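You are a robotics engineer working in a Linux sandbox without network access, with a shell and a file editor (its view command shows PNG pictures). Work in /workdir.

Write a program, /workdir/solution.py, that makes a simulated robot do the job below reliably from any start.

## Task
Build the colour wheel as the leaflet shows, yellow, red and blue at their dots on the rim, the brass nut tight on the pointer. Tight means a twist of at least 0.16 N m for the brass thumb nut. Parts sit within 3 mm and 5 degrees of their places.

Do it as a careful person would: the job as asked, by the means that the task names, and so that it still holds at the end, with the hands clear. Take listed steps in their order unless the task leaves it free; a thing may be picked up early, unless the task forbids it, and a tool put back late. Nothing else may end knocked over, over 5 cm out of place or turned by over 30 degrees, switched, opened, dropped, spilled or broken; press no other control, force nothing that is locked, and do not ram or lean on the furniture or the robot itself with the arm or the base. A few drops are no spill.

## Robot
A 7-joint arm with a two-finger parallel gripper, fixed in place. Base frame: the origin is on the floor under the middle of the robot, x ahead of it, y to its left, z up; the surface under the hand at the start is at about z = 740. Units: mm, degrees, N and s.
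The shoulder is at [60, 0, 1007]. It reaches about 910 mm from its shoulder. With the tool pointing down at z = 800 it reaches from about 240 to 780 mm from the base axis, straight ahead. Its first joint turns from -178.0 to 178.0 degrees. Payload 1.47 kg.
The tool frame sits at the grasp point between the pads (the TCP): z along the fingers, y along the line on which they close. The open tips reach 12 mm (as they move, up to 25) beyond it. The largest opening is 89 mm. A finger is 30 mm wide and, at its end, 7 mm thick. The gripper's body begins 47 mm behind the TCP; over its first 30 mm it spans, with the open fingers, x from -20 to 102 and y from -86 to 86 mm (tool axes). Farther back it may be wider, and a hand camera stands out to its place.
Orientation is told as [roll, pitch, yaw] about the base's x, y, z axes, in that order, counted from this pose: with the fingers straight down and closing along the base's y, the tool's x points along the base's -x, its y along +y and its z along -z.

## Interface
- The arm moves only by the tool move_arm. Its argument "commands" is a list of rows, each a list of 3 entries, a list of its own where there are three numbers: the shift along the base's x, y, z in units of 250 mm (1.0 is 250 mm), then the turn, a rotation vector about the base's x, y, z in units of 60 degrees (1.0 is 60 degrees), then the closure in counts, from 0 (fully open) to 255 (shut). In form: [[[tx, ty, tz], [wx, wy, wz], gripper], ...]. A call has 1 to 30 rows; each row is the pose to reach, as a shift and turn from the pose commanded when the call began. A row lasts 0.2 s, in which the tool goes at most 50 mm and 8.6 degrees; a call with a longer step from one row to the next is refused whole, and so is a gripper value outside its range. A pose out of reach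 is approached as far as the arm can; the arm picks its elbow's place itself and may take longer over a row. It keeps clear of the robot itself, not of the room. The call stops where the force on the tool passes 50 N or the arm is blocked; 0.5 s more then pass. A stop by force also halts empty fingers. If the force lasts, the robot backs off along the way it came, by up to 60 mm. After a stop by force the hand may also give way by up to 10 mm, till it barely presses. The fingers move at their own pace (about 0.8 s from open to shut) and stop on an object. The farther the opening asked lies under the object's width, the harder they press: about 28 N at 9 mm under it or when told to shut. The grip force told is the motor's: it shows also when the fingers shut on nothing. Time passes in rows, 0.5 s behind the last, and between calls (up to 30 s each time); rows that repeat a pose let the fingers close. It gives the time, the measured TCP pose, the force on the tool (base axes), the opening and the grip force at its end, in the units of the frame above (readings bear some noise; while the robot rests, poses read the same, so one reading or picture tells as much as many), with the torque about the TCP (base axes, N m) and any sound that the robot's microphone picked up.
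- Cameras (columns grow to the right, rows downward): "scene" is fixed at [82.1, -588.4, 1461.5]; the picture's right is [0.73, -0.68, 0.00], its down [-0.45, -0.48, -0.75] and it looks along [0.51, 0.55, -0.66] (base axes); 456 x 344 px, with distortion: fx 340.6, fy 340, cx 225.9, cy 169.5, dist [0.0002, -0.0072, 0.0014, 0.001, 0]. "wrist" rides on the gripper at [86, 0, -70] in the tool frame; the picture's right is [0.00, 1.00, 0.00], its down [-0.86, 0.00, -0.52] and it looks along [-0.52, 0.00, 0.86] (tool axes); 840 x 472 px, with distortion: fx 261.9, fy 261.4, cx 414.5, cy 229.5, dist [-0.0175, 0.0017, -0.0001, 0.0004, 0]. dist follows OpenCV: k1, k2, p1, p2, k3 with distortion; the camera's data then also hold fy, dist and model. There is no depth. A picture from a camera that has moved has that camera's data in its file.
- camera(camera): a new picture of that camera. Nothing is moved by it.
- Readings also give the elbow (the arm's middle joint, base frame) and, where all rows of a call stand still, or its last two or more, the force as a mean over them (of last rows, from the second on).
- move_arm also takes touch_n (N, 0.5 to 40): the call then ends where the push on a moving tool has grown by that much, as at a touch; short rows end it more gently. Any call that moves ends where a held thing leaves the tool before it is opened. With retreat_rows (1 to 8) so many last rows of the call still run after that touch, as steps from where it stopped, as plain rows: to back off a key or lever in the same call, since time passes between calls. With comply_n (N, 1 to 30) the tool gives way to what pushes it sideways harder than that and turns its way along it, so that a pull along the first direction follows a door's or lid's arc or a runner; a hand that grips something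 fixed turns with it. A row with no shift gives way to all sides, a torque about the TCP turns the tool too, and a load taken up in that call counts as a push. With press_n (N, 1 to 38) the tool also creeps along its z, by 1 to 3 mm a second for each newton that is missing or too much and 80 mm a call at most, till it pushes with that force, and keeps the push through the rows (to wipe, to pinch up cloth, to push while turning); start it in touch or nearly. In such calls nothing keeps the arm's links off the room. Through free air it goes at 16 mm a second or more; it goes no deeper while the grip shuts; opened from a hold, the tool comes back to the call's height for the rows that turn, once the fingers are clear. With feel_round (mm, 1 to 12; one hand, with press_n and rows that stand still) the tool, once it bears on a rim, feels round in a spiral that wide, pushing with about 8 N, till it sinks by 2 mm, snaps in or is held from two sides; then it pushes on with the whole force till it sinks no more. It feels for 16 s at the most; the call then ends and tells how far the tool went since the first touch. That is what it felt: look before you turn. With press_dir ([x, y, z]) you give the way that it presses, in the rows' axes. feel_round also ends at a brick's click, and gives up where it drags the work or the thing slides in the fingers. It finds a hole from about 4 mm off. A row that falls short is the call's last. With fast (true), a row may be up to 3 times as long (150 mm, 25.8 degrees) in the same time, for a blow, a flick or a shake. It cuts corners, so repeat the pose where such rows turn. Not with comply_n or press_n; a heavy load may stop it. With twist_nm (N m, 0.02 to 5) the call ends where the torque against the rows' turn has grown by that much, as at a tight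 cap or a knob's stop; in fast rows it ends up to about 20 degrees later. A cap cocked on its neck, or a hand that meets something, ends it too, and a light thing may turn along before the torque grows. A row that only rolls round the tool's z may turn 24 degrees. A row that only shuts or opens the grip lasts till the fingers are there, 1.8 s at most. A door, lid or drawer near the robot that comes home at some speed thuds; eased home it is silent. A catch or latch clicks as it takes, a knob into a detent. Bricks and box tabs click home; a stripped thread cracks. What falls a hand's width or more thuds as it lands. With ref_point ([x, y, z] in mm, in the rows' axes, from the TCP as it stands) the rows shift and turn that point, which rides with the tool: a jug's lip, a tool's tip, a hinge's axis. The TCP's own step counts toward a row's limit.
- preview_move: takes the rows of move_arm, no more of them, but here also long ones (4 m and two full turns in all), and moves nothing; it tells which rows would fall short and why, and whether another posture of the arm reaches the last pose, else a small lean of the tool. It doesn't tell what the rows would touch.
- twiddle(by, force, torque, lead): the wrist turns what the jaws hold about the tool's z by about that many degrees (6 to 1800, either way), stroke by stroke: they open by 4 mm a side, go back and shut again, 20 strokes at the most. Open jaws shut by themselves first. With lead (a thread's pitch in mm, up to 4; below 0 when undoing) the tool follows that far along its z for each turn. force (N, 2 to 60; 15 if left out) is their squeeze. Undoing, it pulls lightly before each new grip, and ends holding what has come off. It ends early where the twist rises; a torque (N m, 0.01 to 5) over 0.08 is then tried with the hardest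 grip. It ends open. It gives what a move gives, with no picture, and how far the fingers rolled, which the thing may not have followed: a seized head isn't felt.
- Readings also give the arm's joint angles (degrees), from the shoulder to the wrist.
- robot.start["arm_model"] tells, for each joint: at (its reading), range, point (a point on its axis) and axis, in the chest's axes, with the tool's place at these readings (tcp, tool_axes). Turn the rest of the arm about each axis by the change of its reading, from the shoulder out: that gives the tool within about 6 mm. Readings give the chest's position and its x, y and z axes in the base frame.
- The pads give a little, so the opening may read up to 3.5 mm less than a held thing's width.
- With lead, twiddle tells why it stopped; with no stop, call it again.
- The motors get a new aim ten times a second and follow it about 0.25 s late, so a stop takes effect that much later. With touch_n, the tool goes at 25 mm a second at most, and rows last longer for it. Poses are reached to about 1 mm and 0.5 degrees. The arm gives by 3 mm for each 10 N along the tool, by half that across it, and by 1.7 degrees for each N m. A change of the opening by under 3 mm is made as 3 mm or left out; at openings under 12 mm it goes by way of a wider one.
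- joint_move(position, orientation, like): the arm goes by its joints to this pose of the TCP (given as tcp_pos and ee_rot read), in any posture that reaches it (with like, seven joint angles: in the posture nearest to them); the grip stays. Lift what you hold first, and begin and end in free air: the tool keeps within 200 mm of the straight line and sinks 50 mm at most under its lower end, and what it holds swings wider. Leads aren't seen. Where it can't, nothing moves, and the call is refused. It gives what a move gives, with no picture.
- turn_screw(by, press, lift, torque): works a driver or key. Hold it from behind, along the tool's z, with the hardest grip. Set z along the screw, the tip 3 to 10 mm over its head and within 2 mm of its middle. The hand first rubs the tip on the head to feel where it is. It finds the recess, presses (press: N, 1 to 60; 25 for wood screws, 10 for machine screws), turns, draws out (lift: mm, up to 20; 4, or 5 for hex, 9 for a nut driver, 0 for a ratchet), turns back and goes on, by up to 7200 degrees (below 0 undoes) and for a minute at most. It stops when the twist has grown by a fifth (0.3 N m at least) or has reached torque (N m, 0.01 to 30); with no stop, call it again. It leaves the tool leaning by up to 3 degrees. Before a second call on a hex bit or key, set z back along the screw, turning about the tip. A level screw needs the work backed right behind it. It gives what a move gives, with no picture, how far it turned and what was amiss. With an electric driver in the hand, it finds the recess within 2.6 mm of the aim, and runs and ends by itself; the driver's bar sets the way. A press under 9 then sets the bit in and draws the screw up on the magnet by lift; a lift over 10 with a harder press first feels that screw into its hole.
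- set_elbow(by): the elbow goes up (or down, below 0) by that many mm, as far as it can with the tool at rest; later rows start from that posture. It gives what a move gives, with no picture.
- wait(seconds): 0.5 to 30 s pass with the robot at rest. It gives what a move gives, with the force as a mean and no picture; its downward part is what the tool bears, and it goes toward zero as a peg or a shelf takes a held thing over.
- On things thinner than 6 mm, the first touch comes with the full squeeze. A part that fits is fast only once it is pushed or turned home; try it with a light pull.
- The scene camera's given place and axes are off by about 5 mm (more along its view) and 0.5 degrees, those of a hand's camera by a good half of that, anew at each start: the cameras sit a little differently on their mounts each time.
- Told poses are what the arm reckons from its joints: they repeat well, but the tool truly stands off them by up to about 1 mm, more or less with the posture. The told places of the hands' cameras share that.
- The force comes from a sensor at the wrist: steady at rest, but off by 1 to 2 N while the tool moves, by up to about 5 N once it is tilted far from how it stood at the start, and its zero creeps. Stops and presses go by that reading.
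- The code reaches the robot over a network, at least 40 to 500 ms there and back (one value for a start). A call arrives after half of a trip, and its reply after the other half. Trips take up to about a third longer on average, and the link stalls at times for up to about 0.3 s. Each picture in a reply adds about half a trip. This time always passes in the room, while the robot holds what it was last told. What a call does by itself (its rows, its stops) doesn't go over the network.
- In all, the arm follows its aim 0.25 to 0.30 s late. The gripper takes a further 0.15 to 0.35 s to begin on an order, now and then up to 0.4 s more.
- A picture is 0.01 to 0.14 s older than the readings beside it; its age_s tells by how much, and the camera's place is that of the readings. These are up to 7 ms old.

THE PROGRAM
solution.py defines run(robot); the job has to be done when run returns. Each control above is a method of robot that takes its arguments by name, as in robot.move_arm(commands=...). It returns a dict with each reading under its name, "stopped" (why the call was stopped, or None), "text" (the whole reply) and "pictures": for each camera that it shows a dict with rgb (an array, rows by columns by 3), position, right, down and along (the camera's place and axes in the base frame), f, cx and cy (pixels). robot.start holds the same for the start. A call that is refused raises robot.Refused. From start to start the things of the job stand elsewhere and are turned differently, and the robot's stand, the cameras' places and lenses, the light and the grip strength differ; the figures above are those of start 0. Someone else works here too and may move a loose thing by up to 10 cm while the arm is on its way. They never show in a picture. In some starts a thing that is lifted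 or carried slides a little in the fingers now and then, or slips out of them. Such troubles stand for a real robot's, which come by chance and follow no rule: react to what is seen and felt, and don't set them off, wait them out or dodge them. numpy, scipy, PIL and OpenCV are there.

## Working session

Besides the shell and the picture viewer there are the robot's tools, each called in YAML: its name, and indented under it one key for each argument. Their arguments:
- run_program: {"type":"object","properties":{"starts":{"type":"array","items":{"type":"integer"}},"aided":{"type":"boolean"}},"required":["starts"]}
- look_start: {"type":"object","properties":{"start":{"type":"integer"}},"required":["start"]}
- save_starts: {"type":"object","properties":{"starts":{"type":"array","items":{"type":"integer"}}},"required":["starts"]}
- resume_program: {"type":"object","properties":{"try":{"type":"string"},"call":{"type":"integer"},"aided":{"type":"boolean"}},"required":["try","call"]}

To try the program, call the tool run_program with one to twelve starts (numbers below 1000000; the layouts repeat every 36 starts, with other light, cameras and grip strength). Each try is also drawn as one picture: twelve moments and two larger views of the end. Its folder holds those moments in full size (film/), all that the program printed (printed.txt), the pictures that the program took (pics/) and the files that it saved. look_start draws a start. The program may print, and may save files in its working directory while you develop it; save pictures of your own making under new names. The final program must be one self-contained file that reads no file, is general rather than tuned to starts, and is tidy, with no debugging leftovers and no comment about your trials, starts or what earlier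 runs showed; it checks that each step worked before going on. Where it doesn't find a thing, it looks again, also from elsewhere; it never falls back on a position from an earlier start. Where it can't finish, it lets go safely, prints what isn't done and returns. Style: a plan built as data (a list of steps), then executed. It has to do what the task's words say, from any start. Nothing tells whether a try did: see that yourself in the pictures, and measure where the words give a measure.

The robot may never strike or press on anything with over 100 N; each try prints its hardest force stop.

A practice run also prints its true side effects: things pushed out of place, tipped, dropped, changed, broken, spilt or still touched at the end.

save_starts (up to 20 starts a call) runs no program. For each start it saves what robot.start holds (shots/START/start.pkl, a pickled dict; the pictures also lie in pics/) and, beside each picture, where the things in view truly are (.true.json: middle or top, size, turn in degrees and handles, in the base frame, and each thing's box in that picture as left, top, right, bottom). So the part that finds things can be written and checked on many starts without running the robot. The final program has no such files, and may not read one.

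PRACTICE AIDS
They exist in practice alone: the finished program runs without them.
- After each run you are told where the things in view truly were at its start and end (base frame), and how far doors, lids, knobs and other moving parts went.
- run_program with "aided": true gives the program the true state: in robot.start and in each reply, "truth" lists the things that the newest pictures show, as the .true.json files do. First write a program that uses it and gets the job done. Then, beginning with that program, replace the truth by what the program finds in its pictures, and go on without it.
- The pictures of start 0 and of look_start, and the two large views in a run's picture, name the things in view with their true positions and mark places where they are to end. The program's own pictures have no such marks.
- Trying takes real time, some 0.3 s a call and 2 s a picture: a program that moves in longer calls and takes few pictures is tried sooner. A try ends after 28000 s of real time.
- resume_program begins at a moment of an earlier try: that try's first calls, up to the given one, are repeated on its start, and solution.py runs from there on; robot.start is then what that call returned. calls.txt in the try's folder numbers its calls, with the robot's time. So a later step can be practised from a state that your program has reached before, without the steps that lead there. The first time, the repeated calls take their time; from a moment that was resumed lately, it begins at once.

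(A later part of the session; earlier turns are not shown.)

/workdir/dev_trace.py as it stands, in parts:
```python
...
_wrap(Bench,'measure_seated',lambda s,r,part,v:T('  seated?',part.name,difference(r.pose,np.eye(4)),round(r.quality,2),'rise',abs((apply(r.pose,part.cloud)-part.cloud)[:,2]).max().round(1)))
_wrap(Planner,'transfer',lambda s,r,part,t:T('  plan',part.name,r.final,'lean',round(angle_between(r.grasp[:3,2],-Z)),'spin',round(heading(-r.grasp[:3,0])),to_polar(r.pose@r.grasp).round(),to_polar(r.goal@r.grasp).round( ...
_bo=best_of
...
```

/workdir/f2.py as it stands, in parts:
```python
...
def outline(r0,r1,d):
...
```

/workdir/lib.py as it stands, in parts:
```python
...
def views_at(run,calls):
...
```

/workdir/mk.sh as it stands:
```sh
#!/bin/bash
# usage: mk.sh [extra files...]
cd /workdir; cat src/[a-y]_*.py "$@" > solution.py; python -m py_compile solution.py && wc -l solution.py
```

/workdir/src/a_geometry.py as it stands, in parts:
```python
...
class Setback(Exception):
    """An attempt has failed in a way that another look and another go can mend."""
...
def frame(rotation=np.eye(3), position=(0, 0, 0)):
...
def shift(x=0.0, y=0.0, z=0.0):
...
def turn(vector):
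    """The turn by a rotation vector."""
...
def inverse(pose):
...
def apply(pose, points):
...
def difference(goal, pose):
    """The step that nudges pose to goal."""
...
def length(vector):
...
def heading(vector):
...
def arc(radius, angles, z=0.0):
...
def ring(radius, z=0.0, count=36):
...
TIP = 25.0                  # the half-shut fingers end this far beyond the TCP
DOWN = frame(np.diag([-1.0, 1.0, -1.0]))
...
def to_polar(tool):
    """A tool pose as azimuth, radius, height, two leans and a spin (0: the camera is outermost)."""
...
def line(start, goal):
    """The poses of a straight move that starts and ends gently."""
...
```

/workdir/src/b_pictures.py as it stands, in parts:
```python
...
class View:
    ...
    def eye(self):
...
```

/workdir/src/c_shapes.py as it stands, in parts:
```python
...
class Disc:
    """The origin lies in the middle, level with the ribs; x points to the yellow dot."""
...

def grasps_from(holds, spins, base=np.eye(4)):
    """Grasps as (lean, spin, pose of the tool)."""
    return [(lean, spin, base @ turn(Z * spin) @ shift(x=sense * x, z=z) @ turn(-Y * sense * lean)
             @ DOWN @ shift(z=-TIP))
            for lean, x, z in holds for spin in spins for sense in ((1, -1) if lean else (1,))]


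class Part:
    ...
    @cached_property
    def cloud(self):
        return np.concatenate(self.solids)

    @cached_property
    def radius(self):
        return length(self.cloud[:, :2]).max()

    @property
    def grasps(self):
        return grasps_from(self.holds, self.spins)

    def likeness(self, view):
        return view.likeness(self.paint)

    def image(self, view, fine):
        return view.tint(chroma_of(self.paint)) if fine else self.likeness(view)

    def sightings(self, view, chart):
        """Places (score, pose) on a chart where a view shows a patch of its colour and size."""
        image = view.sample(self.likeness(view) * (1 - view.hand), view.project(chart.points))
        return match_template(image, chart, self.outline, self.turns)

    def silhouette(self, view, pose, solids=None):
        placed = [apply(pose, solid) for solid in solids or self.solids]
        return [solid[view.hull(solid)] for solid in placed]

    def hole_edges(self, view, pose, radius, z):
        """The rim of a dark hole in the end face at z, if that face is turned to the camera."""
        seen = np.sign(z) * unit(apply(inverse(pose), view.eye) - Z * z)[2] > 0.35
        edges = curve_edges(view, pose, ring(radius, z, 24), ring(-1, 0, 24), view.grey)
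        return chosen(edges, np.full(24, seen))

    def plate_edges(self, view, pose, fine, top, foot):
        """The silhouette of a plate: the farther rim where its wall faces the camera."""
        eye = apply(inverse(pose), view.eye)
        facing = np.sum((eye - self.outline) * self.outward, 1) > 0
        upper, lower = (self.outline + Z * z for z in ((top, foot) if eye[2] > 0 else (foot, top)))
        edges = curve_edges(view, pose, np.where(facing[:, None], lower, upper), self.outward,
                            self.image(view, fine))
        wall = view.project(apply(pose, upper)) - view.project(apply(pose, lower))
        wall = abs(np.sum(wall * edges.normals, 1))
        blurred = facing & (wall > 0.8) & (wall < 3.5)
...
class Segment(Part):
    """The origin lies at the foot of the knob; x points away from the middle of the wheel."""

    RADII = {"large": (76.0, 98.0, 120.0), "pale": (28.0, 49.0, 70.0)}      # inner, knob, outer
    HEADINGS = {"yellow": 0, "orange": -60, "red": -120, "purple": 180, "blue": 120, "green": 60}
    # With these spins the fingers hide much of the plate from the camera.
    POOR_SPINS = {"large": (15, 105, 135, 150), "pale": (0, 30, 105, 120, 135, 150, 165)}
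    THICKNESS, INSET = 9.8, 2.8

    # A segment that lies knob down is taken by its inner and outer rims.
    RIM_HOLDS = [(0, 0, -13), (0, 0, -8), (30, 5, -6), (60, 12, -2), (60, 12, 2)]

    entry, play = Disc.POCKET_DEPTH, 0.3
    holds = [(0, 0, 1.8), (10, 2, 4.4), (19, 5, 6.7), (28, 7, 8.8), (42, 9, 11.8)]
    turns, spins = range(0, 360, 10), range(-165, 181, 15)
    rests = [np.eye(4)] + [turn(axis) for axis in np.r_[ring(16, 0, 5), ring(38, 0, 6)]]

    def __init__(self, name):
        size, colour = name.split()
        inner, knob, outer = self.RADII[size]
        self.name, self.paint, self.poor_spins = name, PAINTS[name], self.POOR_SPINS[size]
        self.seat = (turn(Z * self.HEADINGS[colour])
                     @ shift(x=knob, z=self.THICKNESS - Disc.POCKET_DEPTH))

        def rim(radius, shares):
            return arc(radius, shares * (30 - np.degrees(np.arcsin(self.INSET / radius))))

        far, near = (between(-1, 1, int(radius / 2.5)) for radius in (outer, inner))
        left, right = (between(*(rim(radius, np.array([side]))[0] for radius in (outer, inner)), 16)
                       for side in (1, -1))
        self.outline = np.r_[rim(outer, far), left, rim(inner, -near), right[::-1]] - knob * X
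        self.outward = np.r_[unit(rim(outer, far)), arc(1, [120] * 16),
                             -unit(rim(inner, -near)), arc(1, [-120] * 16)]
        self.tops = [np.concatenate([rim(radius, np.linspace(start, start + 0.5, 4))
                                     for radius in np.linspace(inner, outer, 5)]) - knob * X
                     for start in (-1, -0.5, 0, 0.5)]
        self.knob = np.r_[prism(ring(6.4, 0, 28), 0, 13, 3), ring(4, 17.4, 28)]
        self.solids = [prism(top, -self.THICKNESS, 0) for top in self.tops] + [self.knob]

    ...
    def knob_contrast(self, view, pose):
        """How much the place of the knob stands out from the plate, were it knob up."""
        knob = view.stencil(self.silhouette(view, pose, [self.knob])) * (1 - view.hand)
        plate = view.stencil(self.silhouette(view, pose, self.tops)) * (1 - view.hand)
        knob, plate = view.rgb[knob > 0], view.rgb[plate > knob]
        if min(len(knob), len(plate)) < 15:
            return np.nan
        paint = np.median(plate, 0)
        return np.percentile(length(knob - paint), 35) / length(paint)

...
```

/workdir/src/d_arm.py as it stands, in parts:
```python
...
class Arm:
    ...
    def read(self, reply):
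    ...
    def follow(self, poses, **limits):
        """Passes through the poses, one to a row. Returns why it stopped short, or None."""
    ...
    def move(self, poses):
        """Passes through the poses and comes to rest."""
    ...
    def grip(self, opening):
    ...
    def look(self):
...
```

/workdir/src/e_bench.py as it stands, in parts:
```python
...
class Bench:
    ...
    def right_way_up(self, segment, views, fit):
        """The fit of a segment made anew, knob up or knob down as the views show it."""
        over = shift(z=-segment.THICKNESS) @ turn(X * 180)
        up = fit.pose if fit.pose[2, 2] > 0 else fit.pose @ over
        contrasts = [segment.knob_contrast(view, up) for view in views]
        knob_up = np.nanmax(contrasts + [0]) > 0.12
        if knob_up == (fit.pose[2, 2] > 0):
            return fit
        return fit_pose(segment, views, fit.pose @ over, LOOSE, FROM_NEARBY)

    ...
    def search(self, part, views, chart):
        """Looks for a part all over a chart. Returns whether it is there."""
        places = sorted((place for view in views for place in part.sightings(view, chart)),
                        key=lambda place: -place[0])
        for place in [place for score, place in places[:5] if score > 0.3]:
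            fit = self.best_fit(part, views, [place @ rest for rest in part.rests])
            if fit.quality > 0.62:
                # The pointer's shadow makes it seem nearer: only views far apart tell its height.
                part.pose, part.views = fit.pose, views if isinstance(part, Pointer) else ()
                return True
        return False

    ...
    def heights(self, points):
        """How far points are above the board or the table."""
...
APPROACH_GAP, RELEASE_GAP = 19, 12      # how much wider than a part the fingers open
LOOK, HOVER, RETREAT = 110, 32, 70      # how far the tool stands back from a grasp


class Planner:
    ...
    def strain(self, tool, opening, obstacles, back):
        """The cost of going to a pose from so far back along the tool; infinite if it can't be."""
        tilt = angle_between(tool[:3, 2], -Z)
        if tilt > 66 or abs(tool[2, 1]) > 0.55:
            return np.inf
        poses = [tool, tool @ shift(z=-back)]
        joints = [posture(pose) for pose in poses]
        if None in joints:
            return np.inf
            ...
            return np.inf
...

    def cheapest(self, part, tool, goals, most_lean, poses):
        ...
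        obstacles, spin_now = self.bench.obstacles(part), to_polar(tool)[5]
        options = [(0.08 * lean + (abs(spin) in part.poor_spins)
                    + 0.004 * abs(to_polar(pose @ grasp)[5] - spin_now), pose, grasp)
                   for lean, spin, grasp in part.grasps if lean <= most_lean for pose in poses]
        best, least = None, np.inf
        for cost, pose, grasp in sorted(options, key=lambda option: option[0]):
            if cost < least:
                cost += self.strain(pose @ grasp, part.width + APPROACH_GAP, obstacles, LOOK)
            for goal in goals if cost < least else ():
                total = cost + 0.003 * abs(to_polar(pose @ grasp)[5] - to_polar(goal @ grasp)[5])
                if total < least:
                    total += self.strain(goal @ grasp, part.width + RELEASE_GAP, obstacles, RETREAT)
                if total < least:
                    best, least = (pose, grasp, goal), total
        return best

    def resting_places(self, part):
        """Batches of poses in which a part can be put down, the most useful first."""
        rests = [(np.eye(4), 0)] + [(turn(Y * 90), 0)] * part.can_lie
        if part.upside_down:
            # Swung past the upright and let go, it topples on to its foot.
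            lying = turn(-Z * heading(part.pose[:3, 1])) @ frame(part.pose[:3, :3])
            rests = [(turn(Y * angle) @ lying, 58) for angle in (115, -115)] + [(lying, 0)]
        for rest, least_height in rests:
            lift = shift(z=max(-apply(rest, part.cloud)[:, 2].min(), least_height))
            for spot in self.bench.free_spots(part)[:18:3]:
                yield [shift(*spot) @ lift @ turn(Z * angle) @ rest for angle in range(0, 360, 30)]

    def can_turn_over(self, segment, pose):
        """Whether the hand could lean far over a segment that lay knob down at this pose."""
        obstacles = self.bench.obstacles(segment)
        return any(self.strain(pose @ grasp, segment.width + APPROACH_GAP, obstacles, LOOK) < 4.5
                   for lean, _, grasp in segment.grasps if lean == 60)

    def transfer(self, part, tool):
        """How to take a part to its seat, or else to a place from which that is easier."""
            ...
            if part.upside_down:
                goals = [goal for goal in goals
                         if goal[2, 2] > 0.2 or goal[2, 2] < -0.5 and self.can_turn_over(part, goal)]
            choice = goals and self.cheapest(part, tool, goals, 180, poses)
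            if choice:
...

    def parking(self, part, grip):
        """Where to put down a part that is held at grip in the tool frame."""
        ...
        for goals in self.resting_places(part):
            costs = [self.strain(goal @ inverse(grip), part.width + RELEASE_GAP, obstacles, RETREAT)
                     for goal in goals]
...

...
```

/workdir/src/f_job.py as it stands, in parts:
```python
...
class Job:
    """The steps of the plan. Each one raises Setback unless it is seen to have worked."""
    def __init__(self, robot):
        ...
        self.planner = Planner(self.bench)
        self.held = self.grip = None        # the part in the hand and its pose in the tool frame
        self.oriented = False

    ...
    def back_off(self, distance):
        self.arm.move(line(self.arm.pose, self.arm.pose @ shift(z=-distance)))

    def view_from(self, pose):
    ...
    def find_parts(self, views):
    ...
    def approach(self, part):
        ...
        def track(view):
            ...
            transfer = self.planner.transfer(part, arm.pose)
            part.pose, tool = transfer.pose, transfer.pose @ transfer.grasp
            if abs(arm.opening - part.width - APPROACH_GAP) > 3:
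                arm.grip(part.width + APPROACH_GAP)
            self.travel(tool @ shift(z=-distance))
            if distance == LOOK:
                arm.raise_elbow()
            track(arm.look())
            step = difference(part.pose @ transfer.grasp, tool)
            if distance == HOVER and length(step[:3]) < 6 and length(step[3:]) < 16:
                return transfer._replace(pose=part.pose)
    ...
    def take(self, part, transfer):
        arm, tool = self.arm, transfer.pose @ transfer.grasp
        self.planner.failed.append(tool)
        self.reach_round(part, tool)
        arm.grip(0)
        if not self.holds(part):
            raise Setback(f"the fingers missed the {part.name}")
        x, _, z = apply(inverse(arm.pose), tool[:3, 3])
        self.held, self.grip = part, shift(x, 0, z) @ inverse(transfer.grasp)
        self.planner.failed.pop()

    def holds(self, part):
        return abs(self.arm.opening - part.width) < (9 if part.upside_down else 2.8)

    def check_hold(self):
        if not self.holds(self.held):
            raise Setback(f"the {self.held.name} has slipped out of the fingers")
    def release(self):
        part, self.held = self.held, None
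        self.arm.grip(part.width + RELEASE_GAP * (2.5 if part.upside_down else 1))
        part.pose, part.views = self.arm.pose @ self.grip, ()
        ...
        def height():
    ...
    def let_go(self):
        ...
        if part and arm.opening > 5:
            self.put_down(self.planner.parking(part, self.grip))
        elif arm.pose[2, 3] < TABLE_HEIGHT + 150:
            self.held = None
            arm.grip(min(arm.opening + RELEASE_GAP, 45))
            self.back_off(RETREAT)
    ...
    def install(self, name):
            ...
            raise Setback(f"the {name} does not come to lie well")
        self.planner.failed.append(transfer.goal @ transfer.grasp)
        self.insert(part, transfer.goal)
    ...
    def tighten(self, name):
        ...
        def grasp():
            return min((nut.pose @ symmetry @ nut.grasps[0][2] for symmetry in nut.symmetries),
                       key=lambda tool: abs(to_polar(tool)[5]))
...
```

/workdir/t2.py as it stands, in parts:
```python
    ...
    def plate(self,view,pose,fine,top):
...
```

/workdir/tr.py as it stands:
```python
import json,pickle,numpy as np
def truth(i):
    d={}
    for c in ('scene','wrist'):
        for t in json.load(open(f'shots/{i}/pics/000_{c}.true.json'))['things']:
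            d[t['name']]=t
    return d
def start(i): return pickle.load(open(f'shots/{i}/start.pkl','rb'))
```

View /workdir/v/a.png

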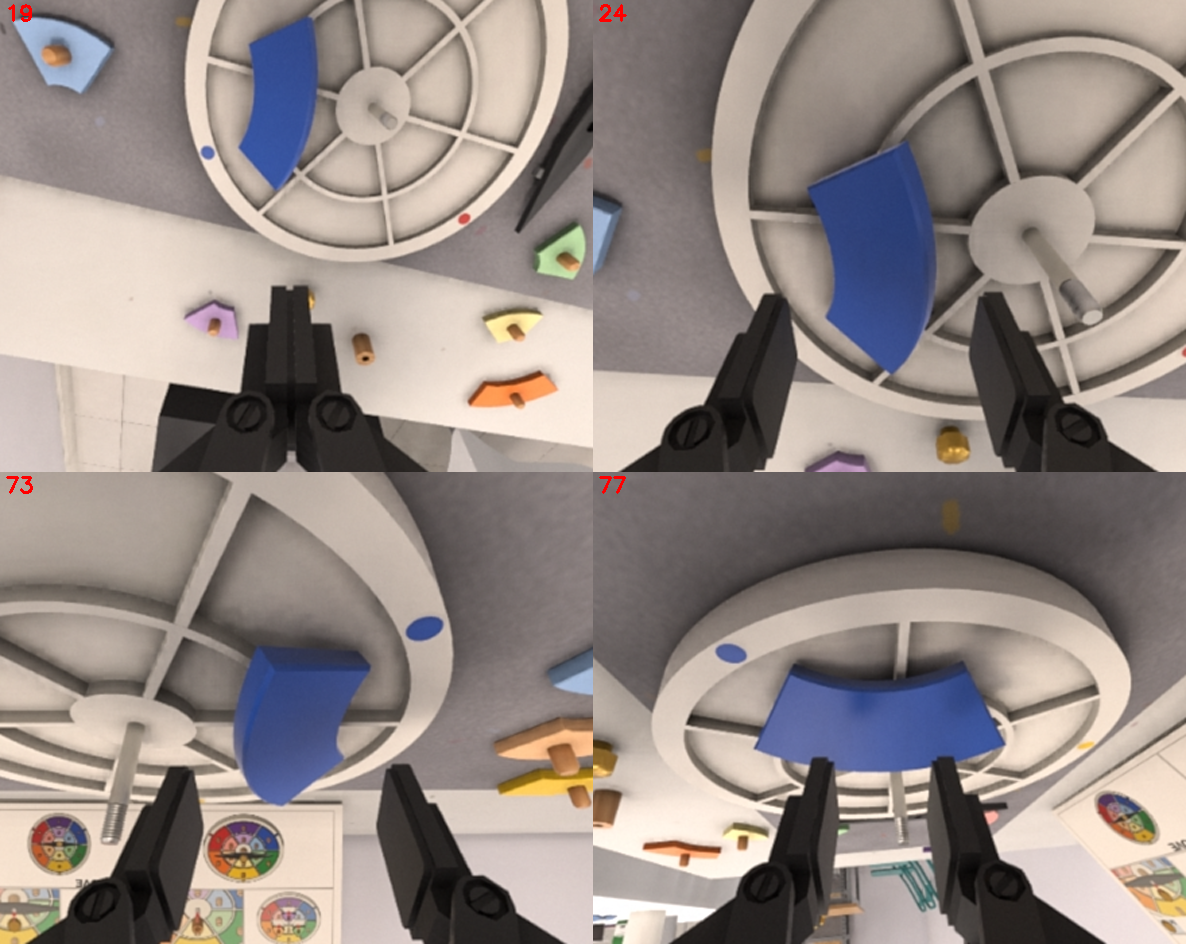

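```bash
cd /workdir && cp -r src /tmp/src_019 && cat > sub.py <<'E'
def sub(f,a,b,n=1):
    f='/workdir/src/'+f
    s=open(f).read();assert s.count(a)==n,(f,a,s.count(a));open(f,'w').write(s.replace(a,b))
E
python - <<'E'
from sub import sub
C='c_shapes.py'
sub(C,'''def grasps_from(holds, spins, base=np.eye(4)):
    """Grasps as (lean, spin, pose of the tool)."""
    return [(lean, spin, base @ turn(Z * spin) @ shift(x=sense * x, z=z) @ turn(-Y * sense * lean)
             @ DOWN @ shift(z=-TIP))
            for lean, x, z in holds for spin in spins for sense in ((1, -1) if lean else (1,))]
''','''# The pose of the tool in the frame of a part, what the fingers then measure, and two demerits.
Grasp = namedtuple("Grasp", "tool width lean cost")

TIPS_DOWN = DOWN @ shift(z=-TIP)    # the tool upright, with its fingertips at the origin
''')
sub(C,'''        return grasps_from(self.holds, self.spins)
''','''        return [Grasp(turn(Z * spin) @ shift(x=sense * x, z=z) @ turn(-Y * sense * lean) @ TIPS_DOWN,
                      self.width, lean, 0.08 * lean + (abs(spin) in self.poor_spins))
                for lean, x, z in self.holds for spin in self.spins
                for sense in ((1, -1) if lean else (1,))]
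''')
sub(C,'''    # A segment that lies knob down is taken by its inner and outer rims.
    RIM_HOLDS = [(0, 0, -13), (0, 0, -8), (30, 5, -6), (60, 12, -2), (60, 12, 2)]

    entry, play = Disc.POCKET_DEPTH, 0.3
''','''    width, entry, play = 12.8, Disc.POCKET_DEPTH, 0.3
''')
sub(C,'''    THICKNESS, INSET = 9.8, 2.8

''','''    THICKNESS, INSET, KNOB_HEIGHT = 9.8, 2.8, 17.4

''')
sub(C,"ring(4, 17.4, 28)]","ring(4, self.KNOB_HEIGHT, 28)]")
sub(C,'''    @property
    def width(self):
        return 43.0 if self.upside_down else 12.8

    @property
    def grasps(self):
        if not self.upside_down:
            return super().grasps
        middle = apply(self.pose, (-0.7, 0, -self.THICKNESS / 2))
        level = shift(*middle) @ turn(Z * heading(self.pose[:3, 1]))
        return grasps_from(self.RIM_HOLDS, (0, 180), inverse(self.pose) @ level)
''','''    @property
    def grasps(self):
        return self.face_grasps + self.rim_grasps if self.upside_down else super().grasps

    @cached_property
    def face_grasps(self):
        """From a side, with one finger on each face of the plate."""
        return [Grasp(turn(Z * heading(point))
                      @ shift(x=max(length(point) - 14, 9), z=-self.THICKNESS / 2)
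                      @ turn(Y * 90) @ turn(Z * spin) @ TIPS_DOWN, self.THICKNESS, 90, 0)
                for point in self.outline[::4] for spin in (-90, 90)]

    @property
    def rim_grasps(self):
        """From above, across the inner and the outer rim and well past the lower of them."""
        middle = apply(self.pose, (-0.7, 0, -self.THICKNESS / 2))
        level = inverse(self.pose) @ shift(*middle) @ turn(Z * heading(self.pose[:3, 0]))
        return [Grasp(level @ shift(z=spare - 22 * abs(self.pose[2, 0]) - 9) @ turn(Z * spin)
                      @ TIPS_DOWN, 43.0, 180, 0.6 * spare)
                for spare in (0, 2, 4, 6, 8) for spin in (-90, 90)]

    @property
    def turnings(self):
        """How to put it down if it lies knob down: turned over, or else with its outer rim raised."""
        slope = heading((-self.outline[:, 0].min() - 4, self.KNOB_HEIGHT))
        return [turn(-Y * 45) @ turn(-Z * heading(self.pose[2])), turn(-Y * slope) @ turn(X * 180)]
''')
sub(C,'''        knob, plate = view.rgb[knob > 0], view.rgb[plate > knob]
''','''        knob, plate = view.rgb[knob * plate > 0], view.rgb[plate > knob]
''')
sub(C,'''        if min(len(knob), len(plate)) < 15:
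            return np.nan
''','''        if min(len(knob), len(plate)) < 15:
            return None
''')
E='e_bench.py'
sub(E,'''        knob_up = np.nanmax(contrasts + [0]) > 0.12
        if knob_up == (fit.pose[2, 2] > 0):
''','''        contrasts = [contrast for contrast in contrasts if contrast is not None]
        if not contrasts or (np.median(contrasts) > 0.12) == (fit.pose[2, 2] > 0):
''')
sub(E,'''                # The pointer's shadow makes it seem nearer: only views far apart tell its height.
                part.pose, part.views = fit.pose, views if isinstance(part, Pointer) else ()
''','''                part.pose = fit.pose
                # Only views far apart tell the height of what casts a shadow or lies aslant.
                part.views = views if isinstance(part, Pointer) or part.upside_down else ()
''')
sub(E,"        if tilt > 66 or abs(tool[2, 1]) > 0.55:\n","        if tilt > 66:\n")
sub(E,'''        options = [(0.08 * lean + (abs(spin) in part.poor_spins)
                    + 0.004 * abs(to_polar(pose @ grasp)[5] - spin_now), pose, grasp)
                   for lean, spin, grasp in part.grasps if lean <= most_lean for pose in poses]
        best, least = None, np.inf
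        for cost, pose, grasp in sorted(options, key=lambda option: option[0]):
            if cost < least:
                cost += self.strain(pose @ grasp, part.width + APPROACH_GAP, obstacles, LOOK)
            for goal in goals if cost < least else ():
                total = cost + 0.003 * abs(to_polar(pose @ grasp)[5] - to_polar(goal @ grasp)[5])
                if total < least:
                    total += self.strain(goal @ grasp, part.width + RELEASE_GAP, obstacles, RETREAT)
''','''        options = [(grasp.cost + 0.004 * abs(to_polar(pose @ grasp.tool)[5] - spin_now), pose, grasp)
                   for grasp in part.grasps if grasp.lean <= most_lean for pose in poses]
        best, least = None, np.inf
        for cost, pose, grasp in sorted(options, key=lambda option: option[0]):
            start = pose @ grasp.tool
            if cost < least:
                cost += self.strain(start, grasp.width + APPROACH_GAP, obstacles, LOOK)
            for goal in goals if cost < least else ():
                end = goal @ grasp.tool
                total = cost + 0.003 * abs(to_polar(start)[5] - to_polar(end)[5])
                if total < least:
                    total += self.strain(end, grasp.width + RELEASE_GAP, obstacles, RETREAT)
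''')
sub(E,'''        rests = [(np.eye(4), 0)] + [(turn(Y * 90), 0)] * part.can_lie
        if part.upside_down:
            # Swung past the upright and let go, it topples on to its foot.
            lying = turn(-Z * heading(part.pose[:3, 1])) @ frame(part.pose[:3, :3])
            rests = [(turn(Y * angle) @ lying, 58) for angle in (115, -115)] + [(lying, 0)]
        for rest, least_height in rests:
            lift = shift(z=max(-apply(rest, part.cloud)[:, 2].min(), least_height))
''','''        rests = part.turnings if part.upside_down else [np.eye(4)] + [turn(Y * 90)] * part.can_lie
        for rest in rests:
            lift = shift(z=-apply(rest, part.cloud)[:, 2].min())
''')
sub(E,'''        """Whether the hand could lean far over a segment that lay knob down at this pose."""
        obstacles = self.bench.obstacles(segment)
        return any(self.strain(pose @ grasp, segment.width + APPROACH_GAP, obstacles, LOOK) < 4.5
                   for lean, _, grasp in segment.grasps if lean == 60)
''','''        """Whether a segment that lay knob down at this pose would be easy to take by its faces."""
        obstacles = self.bench.obstacles(segment)
        return any(self.strain(pose @ grasp.tool, grasp.width + APPROACH_GAP, obstacles, LOOK) < 2.5
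                   for grasp in segment.face_grasps)
''')
sub(E,'''                goals = [goal for goal in goals
                         if goal[2, 2] > 0.2 or goal[2, 2] < -0.5 and self.can_turn_over(part, goal)]
''','''                goals = [goal for goal in goals if goal[2, 2] > 0 or self.can_turn_over(part, goal)]
''')
sub(E,'''    def parking(self, part, grip):''','''    def parking(self, part, grip, opening):''')
sub(E,"self.strain(goal @ inverse(grip), part.width + RELEASE_GAP, obstacles, RETREAT)","self.strain(goal @ inverse(grip), opening + RELEASE_GAP, obstacles, RETREAT)")
F='f_job.py'
sub(F,'''        self.held = self.grip = None        # the part in the hand and its pose in the tool frame
''','''        # The part in the hand, its pose in the tool frame and its width between the fingers.
        self.held = self.grip = self.width = None
''')
sub(F,'''        self.arm.move(line(self.arm.pose, self.arm.pose @ shift(z=-distance)))
''','''        poses = line(self.arm.pose, self.arm.pose @ shift(z=-distance))
        self.arm.follow(poses + poses[-1:])
''')
sub(F,'''            part.pose, tool = transfer.pose, transfer.pose @ transfer.grasp
            if abs(arm.opening - part.width - APPROACH_GAP) > 3:
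                arm.grip(part.width + APPROACH_GAP)
''','''            part.pose, grasp = transfer.pose, transfer.grasp
            tool = part.pose @ grasp.tool
            if abs(arm.opening - grasp.width - APPROACH_GAP) > 3:
                arm.grip(grasp.width + APPROACH_GAP)
''')
sub(F,'''            track(arm.look())
            step = difference(part.pose @ transfer.grasp, tool)
''','''            if not part.upside_down:        # else the camera sees it edge on
                track(arm.look())
            step = difference(part.pose @ grasp.tool, tool)
''')
sub(F,'''        arm, tool = self.arm, transfer.pose @ transfer.grasp
''','''        arm, grasp = self.arm, transfer.grasp
        tool = transfer.pose @ grasp.tool
''')
sub(F,'''        if not self.holds(part):
            raise Setback(f"the fingers missed the {part.name}")
''','''        self.width = grasp.width
        if not self.holding():
            raise Setback(f"the fingers missed the {part.name}")
''')
sub(F,"shift(x, 0, z) @ inverse(transfer.grasp)","shift(x, 0, z) @ inverse(grasp.tool)")
sub(F,'''    def holds(self, part):
        return abs(self.arm.opening - part.width) < (9 if part.upside_down else 2.8)
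''','''    def holding(self):
        return abs(self.arm.opening - self.width) < (9 if self.width > 30 else 2.8)
''')
sub(F,"        if not self.holds(self.held):","        if not self.holding():")
sub(F,"self.arm.grip(part.width + RELEASE_GAP * (2.5 if part.upside_down else 1))","self.arm.grip(self.width + RELEASE_GAP)")
sub(F,"self.planner.parking(part, self.grip))","self.planner.parking(part, self.grip, self.width))")
sub(F,"self.planner.failed.append(transfer.goal @ transfer.grasp)","self.planner.failed.append(transfer.goal @ transfer.grasp.tool)")
sub(F,"nut.grasps[0][2] for","nut.grasps[0].tool for")
sub(F,"arm.grip(min(arm.opening + RELEASE_GAP, 45))","arm.grip(arm.opening + RELEASE_GAP)")
E
sed -i "s/angle_between(r.grasp\[:3,2\],-Z)),'spin',round(heading(-r.grasp\[:3,0\])),to_polar(r.pose@r.grasp).round(),to_polar(r.goal@r.grasp).round()/r.grasp.lean),'w',r.grasp.width,'spin',round(heading(-r.grasp.tool[:3,0])),to_polar(r.pose@r.grasp.tool).round(),to_polar(r.goal@r.grasp.tool).round()/" dev_trace.py; grep -n "plan" dev_trace.py; cat t15.py; cat t9.py
```

```text
17:_wrap(Planner,'transfer',lambda s,r,part,t:T('  plan',part.name,r.final,'lean',round(r.grasp.lean),'w',r.grasp.width,'spin',round(heading(-r.grasp.tool[:3,0])),to_polar(r.pose@r.grasp.tool).round(),to_polar(r.goal@r.grasp.tool).round()))
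from lib import *
from tr import start
b,vs0,vs=views_at('014_start0',(34,37,39,41,53,55))
job=Job(type('R',(),{'start':start(0)}));job.bench=job.planner.bench=b
t=time.time();job.find_parts(vs[:3]);print(time.time()-t)
for n,p in b.parts.items():
    if isinstance(p,Segment):
        up=p.pose if p.pose[2,2]>0 else p.pose@shift(z=-9.8)@turn(X*180)
        print(n,angle_between(p.pose[:3,2],Z).round(),np.array([p.knob_contrast(v,up) for v in vs]))
p=b.parts['large blue'];print(pv(p.pose),mid(p,p.pose))
for v in vs[3:]: print(b.track(p,v),pv(p.pose),angle_between(p.pose[:3,2],Z))
for k in range(2):
    t=time.time();tr=job.planner.transfer(p,vs[3].tool);print(time.time()-t,to_polar(tr.pose@tr.grasp),to_polar(tr.goal@tr.grasp),angle_between(tr.goal[:3,2],Z),tr.goal[:3,3]);p.pose=tr.goal
    if tr.goal[2,2]>0: break
from lib import *
from tr import *
exec(open('dev_trace.py').read().replace("open('trace.txt','w')","sys.stdout"))
for run,i in(('008_start3',3),('008_start30',30)):
    vs=logviews(run);job=Job(type('R',(),{'start':start(i)}));b=job.bench
    t=time.time();b.find_disc(vs[0]);b.calibrate(vs);job.find_parts(vs[:3]);print(time.time()-t)
    for n in [f"{s} {c}" for s in("large","pale") for c in("blue","red","yellow","green","purple","orange")]+["sleeve","pointer","nut"]:
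        p=b.parts[n];t=time.time();tr=job.planner.transfer(p,vs[-1].tool);t1=time.time()
        w=job.planner.way(tr.pose@tr.grasp,shift(z=p.entry+10)@tr.goal@tr.grasp,p.width,p,inverse(tr.grasp));print('     ',round(t1-t,2),round(time.time()-t1,2),len(w),max(q[2,3] for q in w).round(),max(map(rows_needed,w,w[1:])).round(2))
        p.pose=b.seat_of(p);p.seated=True
```

```bash
cd /workdir && sed -i 's/tr\.grasp/tr.grasp.tool/g' t9.py t15.py && sed -i 's/np.array(\[p.knob_contrast(v,up) for v in vs\])/np.array([p.knob_contrast(v,up) for v in vs],float)/' t15.py && python t15.py && cat > t17.py <<'E'
from lib import *
from tr import start
b,vs0,vs=views_at('014_start0',(34,37,39))
job=Job(type('R',(),{'start':start(0)}));job.bench=job.planner.bench=b
job.find_parts(vs[:3])
rng=np.random.default_rng(0)
def rest(p,mode):
    n={'A':180,'B':-60,'C':0}[mode]
    n={'A':180,'B':120,'C':0}[mode]
    d=arc(1,[n])[0];e=(p.outline@d).max()
    tilt=np.degrees(np.arctan2(17.4,e-4))
    # low side d
    r=turn(-Y*tilt)@turn(X*180)@turn(-Z*(n+180))
    return shift(z=-apply(r,p.cloud)[:,2].min())@r
from collections import Counter
res=Counter()
for name,modes in(('large blue','AB'),('pale red','ABC')):
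    p=b.parts[name];keep=p.pose
    for m in modes:
        for k in range(12):
            while True:
                x,y=rng.uniform(350,700),rng.uniform(-300,400)
                if length(b.obstacles(p)[:,:2]-[x,y]).min()>p.radius+5:break
            z=-b.heights(np.array([[x,y,0.]]))[0]
            p.pose=shift(x,y,z)@turn(Z*rng.uniform(0,360))@rest(p,m)
            t=time.time();seq=''
            try:
                for j in range(3):
                    tr=job.planner.transfer(p,vs[0].tool);seq+='F' if tr.grasp.width<20 else 'R%d'%round(tr.grasp.cost/.6)
                    p.pose=tr.goal
                    if tr.goal[2,2]>0:break
            except Setback: seq+='x'
            res[name,m,seq]+=1
            print(name,m,round(x),round(y),seq,round(time.time()-t,1))
    p.pose=keep
print(res)
E
python t17.py
```

```text
4.780296087265015
large yellow 0.0 [0.25 0.3  0.26  nan  nan  nan]
pale yellow 1.0 [0.34  nan 0.25 0.34 0.36 0.43]
large orange 0.0 [0.25 0.29 0.23 0.33 0.28 0.34]
pale orange 1.0 [0.17 0.23 0.22 0.32  nan  nan]
large red 0.0 [0.25 0.27 0.28 0.3   nan  nan]
pale red 1.0 [0.23 0.2  0.19 0.26  nan  nan]
large purple 9.0 [nan 0.4 0.4 nan nan nan]
pale purple 1.0 [0.26 0.29 0.26 0.34 0.46  nan]
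large blue 152.0 [0.01 0.01 0.01 0.01 0.02 0.04]
pale blue 1.0 [0.31 0.35 0.35 0.42  nan  nan]
large green 16.0 [0.43  nan 0.36 0.33  nan  nan]
pale green 1.0 [0.27 0.21 0.24 0.29  nan  nan]
[608.14 151.47 781.34 -86.97   6.19 -27.25] [608.34 153.64 775.94]
True [607.83 151.67 781.4  -87.03   6.2  -27.33] 151.86230649865868
True [607.63 151.66 781.4  -87.01   6.2  -27.3 ] 151.88972545935277
True [607.59 151.7  781.4  -87.06   6.14 -27.61] 151.59582103063863
0.24938178062438965 [ 15.78 568.46 799.04  -0.    -0.   -12.84] [ 38.97 436.91 774.19  -5.2    5.08 -11.43] 145.94548977860794 [401.18 270.18 756.97]
0.07453489303588867 [ 35.07 430.35 780.04  55.33  -8.68  -6.76] [ 41.97 438.19 788.98 -44.71   5.86 -10.65] 45.0 [401.18 270.18 768.44]
large blue A 650 -276 R2F 0.3
large blue A 411 304 R2F 0.3
large blue A 379 283 F 0.1
large blue A 676 -220 R2F 0.3
large blue A 355 305 F 0.1
large blue A 676 -272 R2F 0.3
large blue A 565 -280 R2F 0.3
large blue A 373 289 R2F 0.3
large blue A 647 -198 R2F 0.3
large blue A 668 -270 R2F 0.3
large blue A 680 -211 R2F 0.3
large blue A 414 316 F 0.1
large blue B 687 -249 x 0.7
large blue B 604 -239 x 0.5
large blue B 670 -211 x 0.7
large blue B 375 308 x 0.7
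large blue B 419 266 x 0.5
large blue B 670 -254 x 0.5
large blue B 657 -239 x 0.7
large blue B 648 -203 x 0.7
large blue B 550 -234 x 0.5
large blue B 554 -272 x 0.7
large blue B 417 304 x 0.5
large blue B 604 -242 x 0.5
pale red A 681 -186 R6F 0.4
pale red A 413 224 R6F 0.4
pale red A 421 357 R6F 0.4
pale red A 352 -74 F 0.2
pale red A 443 281 F 0.1
pale red A 555 371 F 0.1
pale red A 622 -181 F 0.1
pale red A 616 -223 F 0.1
pale red A 430 187 R6F 0.5
pale red A 418 380 R6F 0.4
pale red A 536 289 F 0.1
pale red A 547 356 F 0.1
pale red B 408 314 F 0.1
pale red B 635 -148 x 1.5
pale red B 374 241 F 0.1
pale red B 645 -243 x 1.1
pale red B 414 380 F 0.1
pale red B 530 283 F 0.1
pale red B 437 354 F 0.1
pale red B 414 -93 F 0.1
pale red B 418 246 F 0.2
pale red B 402 -103 F 0.2
pale red B 633 -284 F 0.1
pale red B 581 -241 F 0.1
pale red C 556 -209 F 0.1
pale red C 443 -296 F 0.1
pale red C 400 224 F 0.1
pale red C 678 -282 F 0.1
pale red C 435 212 F 0.1
pale red C 615 -218 F 0.1
pale red C 626 -169 F 0.1
pale red C 411 296 F 0.1
pale red C 690 -250 F 0.1
pale red C 436 208 F 0.1
pale red C 643 -290 F 0.1
pale red C 420 351 x 0.8
Counter({('large blue', 'B', 'x'): 12, ('pale red', 'C', 'F'): 11, ('pale red', 'B', 'F'): 10, ('large blue', 'A', 'R2F'): 9, ('pale red', 'A', 'F'): 7, ('pale red', 'A', 'R6F'): 5, ('large blue', 'A', 'F'): 3, ('pale red', 'B', 'x'): 2, ('pale red', 'C', 'x'): 1})
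```

```bash
cd /workdir && python - <<'E'
from sub import sub
sub('c_shapes.py','''        """How to put it down if it lies knob down: turned over, or else with its outer rim raised."""
        slope = heading((-self.outline[:, 0].min() - 4, self.KNOB_HEIGHT))
        return [turn(-Y * 45) @ turn(-Z * heading(self.pose[2])), turn(-Y * slope) @ turn(X * 180)]
''','''        """Ways to put it down from knob down: turned over, as it is, or with its outer rim up."""
        return [turn(-Y * 45) @ turn(-Z * heading(self.pose[2])), frame(self.pose[:3, :3]),
                turn(-Y * 35) @ turn(X * 180)]
''')
sub('e_bench.py','''            lift = shift(z=-apply(rest, part.cloud)[:, 2].min())
''','''            # Fingers that hold a segment by its rims stand out below it.
            lift = shift(z=10 * (rest[2, 2] < -0.1) - apply(rest, part.cloud)[:, 2].min())
''')
E
python t17.py | tail -1
```

```text
Counter({('large blue', 'B', 'R0F'): 12, ('pale red', 'C', 'F'): 11, ('pale red', 'B', 'F'): 10, ('large blue', 'A', 'R2F'): 9, ('pale red', 'A', 'F'): 7, ('pale red', 'A', 'R6F'): 4, ('large blue', 'A', 'F'): 3, ('pale red', 'B', 'R0F'): 2, ('pale red', 'A', 'R6R0R0'): 1, ('pale red', 'C', 'R6R0R0'): 1})
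```

```bash
cd /workdir && sed -i "s/p.pose=tr.goal$/p.pose=tr.goal;seq+=' '+str(to_polar(tr.pose@tr.grasp.tool).round())+str(to_polar(tr.goal@tr.grasp.tool).round())+str(round(tr.goal[2,2],2)) if len(sys.argv)>1 else ''/" t17.py && python t17.py v | grep "^pale" | cut -c1-330
```

```text
pale red A 681 -186 R6 [-16. 645. 775.  -0.  -0.  53.][-23. 561. 785.   0.  -0.  30.]-0.73F [-26. 566. 801.  48.  10.  26.][-21. 558. 792. -46. -10.  -3.]0.71 0.4
pale red A 413 224 R6 [ 32. 414. 766.  -0.  -0. -91.][ 38. 432. 776.  -0.  -0. -67.]-0.73F [ 41. 445. 789. -48.  27. -56.][ 34. 428. 780.  51. -15.  12.]0.71 0.4
pale red A 421 357 R6 [  45.  503.  766.   -0.   -0. -101.][ 46. 492. 776.  -0.  -0. -72.]-0.73R0 [ 46. 492. 770.  -0.  -0. -72.][ 46. 492. 770.  -0.  -0. -72.]-0.73R0 [ 46. 492. 770.  -0.  -0. -72.][ 46. 492. 770.  -0.  -0. -72.]-0.73 1.1
pale red A 352 -74 F [-15. 323. 782.   8.  48. -85.][-20. 287. 783.  31. -35. -63.]0.71 0.2
pale red A 443 281 F [ 39. 484. 779. -50.  24. -52.][ 34. 428. 780.  51. -15.  12.]0.71 0.1
pale red A 555 371 F [ 35. 607. 791.  40. -27. -43.][ 49. 510. 783. -39.  25. -23.]0.71 0.1
pale red A 622 -181 F [-20. 580. 791.  42. -24. -38.][-21. 558. 792. -45.  -6.  17.]0.71 0.1
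pale red A 616 -223 F [-24. 596. 791.  47.  -7. -17.][-21. 558. 792. -45.  -6.  17.]0.71 0.1
pale red A 430 187 R6 [ 27. 417. 766.  -0.   0. -47.][ 39. 437. 776.  -0.   0. -28.]-0.73F [ 36. 431. 792.  47. -10. -21.][ 42. 445. 783. -41.  19. -16.]0.71 0.4
pale red A 418 380 R6 [ 47. 526. 766.   0.  -0. -75.][ 47. 500. 776.   0.  -0. -75.]-0.73F [ 44. 484. 789.  47. -28. -58.][ 50. 494. 780. -53.   2.  26.]0.71 0.4
pale red A 536 289 F [ 33. 546. 791. -42. -25.  45.][ 36. 454. 783.  33.  34.  31.]0.71 0.1
pale red A 547 356 F [ 38. 593. 791. -44. -20.  16.][ 43. 498. 783.  46.   3.  13.]0.71 0.1
pale red B 408 314 F [ 39. 478. 790.  43.  16.  15.][ 47. 459. 790. -45.  -4.  11.]0.71 0.1
pale red B 635 -148 R0 [-15. 591. 775.  -0.  -0.  64.][-24. 560. 785.  -0.  -0.  73.]-0.71F [-21. 559. 798. -55.  -2. -27.][-27. 555. 788.  52. -17.  12.]0.71 0.4
pale red B 374 241 F [ 33. 395. 790.  46.  -0.  -6.][ 47. 396. 790. -45.  -4.  10.]0.71 0.1
pale red B 645 -243 R0 [-22. 630. 775.  -0.   0.  -0.][-23. 561. 785.  -0.   0. -29.]-0.71F [-26. 563. 799.  51.   5.  29.][-21. 566. 789. -51.   3. -28.]0.71 0.3
pale red B 414 380 F [ 44. 527. 790.  44.  13.  11.][ 51. 493. 790. -45.  -2.   7.]0.71 0.1
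pale red B 530 283 F [ 29. 532. 795.  36. -31. -57.][ 42. 452. 786. -39.  28. -19.]0.71 0.1
pale red B 437 354 F [ 46. 513. 785. -45.  -8.  19.][ 43. 510. 786.  40.  22.  20.]0.71 0.1
pale red B 414 -93 F [-18. 348. 790.  36. -28. -43.][-11. 381. 790. -25.  37. -51.]0.71 0.1
pale red B 418 246 F [ 31. 443. 790.  43.  15.  14.][ 43. 428. 790. -45.  -8.  15.]0.71 0.2
pale red B 402 -103 F [-21. 367. 790.  43.  17.  16.][ -9. 350. 790. -45.  -1.   7.]0.71 0.2
pale red B 633 -284 F [-25. 618. 794. -25. -39.  66.][-31. 572. 795.  44. -13. -26.]0.71 0.1
pale red B 581 -241 F [-27. 561. 799.  41. -20. -31.][-20. 554. 799. -44. -10.  18.]0.71 0.1
pale red C 556 -209 F [-20. 539. 791. -48.   7. -30.][-26. 547. 790.  41. -28. -14.]0.71 0.1
pale red C 443 -296 F [-40. 485. 782.  46.   7.  24.][-26. 563. 790. -32. -34.  32.]0.71 0.1
pale red C 400 224 F [ 30. 397. 782.  43. -23. 130.][ 35. 448. 781.  45.  20.  45.]0.71 0.1
pale red C 678 -282 F [-23. 666. 791. -42. -25.   9.][-31. 583. 790.  49.  -0.  21.]0.71 0.1
pale red C 435 212 F [ 33. 423. 778. -51. -19.  51.][ 42. 450. 778. -50.  24. 123.]0.71 0.1
pale red C 615 -218 F [-20. 586. 791. -40. -20.  21.][-26. 558. 791.  44.  -9.  -6.]0.71 0.1
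pale red C 626 -169 F [-15. 576. 791. -31. -32.  41.][-26. 558. 791.  44.  -9.  -6.]0.71 0.1
pale red C 411 296 F [ 38. 466. 782.  42.  15.  14.][ 46. 460. 782. -45.  -5.  12.]0.71 0.1
pale red C 690 -250 F [-24. 670. 787.  54. -11.  20.][-25. 579. 787. -54. -10. -20.]0.71 0.1
pale red C 436 208 F [ 32. 420. 782. -41. -22.  44.][ 36. 454. 781.  33.  33.  31.]0.71 0.1
pale red C 643 -290 F [-28. 648. 791.  46.  -4.  11.][-25. 575. 790. -45. -13.   1.]0.71 0.1
pale red C 420 351 R6 [ 44. 500. 765.   0.  -0. -62.][ 46. 493. 775.   0.  -0. -65.]-0.7R0 [ 46. 493. 769.   0.  -0. -65.][ 46. 493. 769.   0.  -0. -65.]-0.7R0 [ 46. 493. 769.   0.  -0. -65.][ 46. 493. 769.   0.  -0. -65.]-0.7 1.1
```

```bash
cd /workdir && python - <<'E'
from sub import sub
sub('e_bench.py','''            # Fingers that hold a segment by its rims stand out below it.
            lift = shift(z=10 * (rest[2, 2] < -0.1) - apply(rest, part.cloud)[:, 2].min())
''','''            lift = shift(z=SLACK * part.upside_down - apply(rest, part.cloud)[:, 2].min())
''')
sub('e_bench.py','''LOOK, HOVER, RETREAT = 110, 32, 70      # how far the tool stands back from a grasp
''','''LOOK, HOVER, RETREAT = 110, 32, 70      # how far the tool stands back from a grasp
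SLACK = 10                              # room for the fingers under a segment held by its plate
''')
sub('e_bench.py','''        """Whether a segment that lay knob down at this pose would be easy to take by its faces."""
        obstacles = self.bench.obstacles(segment)
''','''        """Whether a segment let go knob down at this pose would be easy to take by its faces."""
        obstacles, pose = self.bench.obstacles(segment), shift(z=-SLACK) @ pose
''')
E
sed -i "s/p.pose=tr.goal;seq/p.pose=shift(z=-10)@tr.goal;seq/" t17.py; python t17.py | tail -1; ./mk.sh dev_trace.py dev_tail.py dev_resume.py
```

```text
Counter({('large blue', 'B', 'R0F'): 12, ('pale red', 'C', 'F'): 11, ('pale red', 'B', 'F'): 10, ('large blue', 'A', 'R2F'): 9, ('pale red', 'A', 'F'): 7, ('pale red', 'A', 'R6F'): 5, ('large blue', 'A', 'F'): 3, ('pale red', 'B', 'R0F'): 2, ('pale red', 'C', 'R6F'): 1})
1657 solution.py
```

resume_program:
  try: "014_start0"
  call: 34
  aided: true

```text
start 0: the program ran to its end; ended at 1141 s after 445 calls; force stops 0; side effects: none; picture: runs/020_start0/film.png
truly, at the start (base frame, mm): large yellow segment middle [763.0, 402.0, 762.0], turned 14.0 degrees; pale yellow segment middle [441.0, -162.0, 753.0], turned 23.0 degrees; large orange segment middle [338.0, -234.0, 753.0], turned -149.0 degrees; pale orange segment middle [681.0, 330.0, 762.0], turned 0.0 degrees; large red segment middle [509.0, 432.0, 762.0], turned 113.0 degrees; pale red segment middle [742.0, -147.0, 762.0], turned 9.0 degrees; large purple segment middle [743.0, -363.0, 760.0], turned 139.0 degrees; pale purple segment middle [368.0, 167.0, 753.0], turned 167.0 degrees; large blue segment middle [562.0, -274.0, 762.0], turned -9.0 degrees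; pale blue segment middle [599.0, 313.0, 762.0], turned 0.0 degrees; large green segment middle [484.0, 539.0, 760.0], turned 104.0 degrees; pale green segment middle [543.0, -145.0, 762.0], turned -57.0 degrees; pointer sleeve middle [372.0, -5.0, 754.0], turned 133.0 degrees; wheel pointer middle [657.0, -83.0, 761.0], turned 0.0 degrees; brass thumb nut middle [424.0, 84.0, 750.0], turned 71.0 degrees; colour wheel disc middle [625.0, 90.0, 786.0], turned -90.0 degrees
truly, at the end (base frame, mm): large yellow segment middle [719.0, 90.0, 778.0], turned 0.0 degrees; pale yellow segment middle [673.0, 90.0, 778.0], turned 0.0 degrees; large orange segment middle [672.0, 8.0, 778.0], turned -60.0 degrees; pale orange segment middle [648.0, 48.0, 778.0], turned -59.0 degrees; large red segment middle [579.0, 8.0, 778.0], turned -120.0 degrees; pale red segment middle [601.0, 48.0, 778.0], turned -119.0 degrees; large purple segment middle [531.0, 90.0, 778.0], turned 180.0 degrees; pale purple segment middle [577.0, 89.0, 778.0], turned -180.0 degrees; large blue segment middle [579.0, 171.0, 778.0], turned 120.0 degrees; pale blue segment middle [601.0, 131.0, 778.0], turned 120.0 degrees; large green segment middle [672.0, 171.0, 778.0], turned 60.0 degrees; pale green segment middle [648.0, 130.0, 778.0], turned 60.0 degrees; pointer sleeve middle [625.0, 90.0, 786.0], turned 113.0 degrees; wheel pointer middle [625.0, 90.0, 805.0], turned 90.0 degrees; brass thumb nut middle [625.0, 90.0, 819.0], turned 44.0 degrees; colour wheel disc middle [625.0, 90.0, 786.0], turned -90.0 degrees
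Trying to set in the large blue segment: a move ended early: stopped in row 4: the held thing left the tool; the commanded pose is now the measured one
The colour wheel is built and the nut is tight.
```

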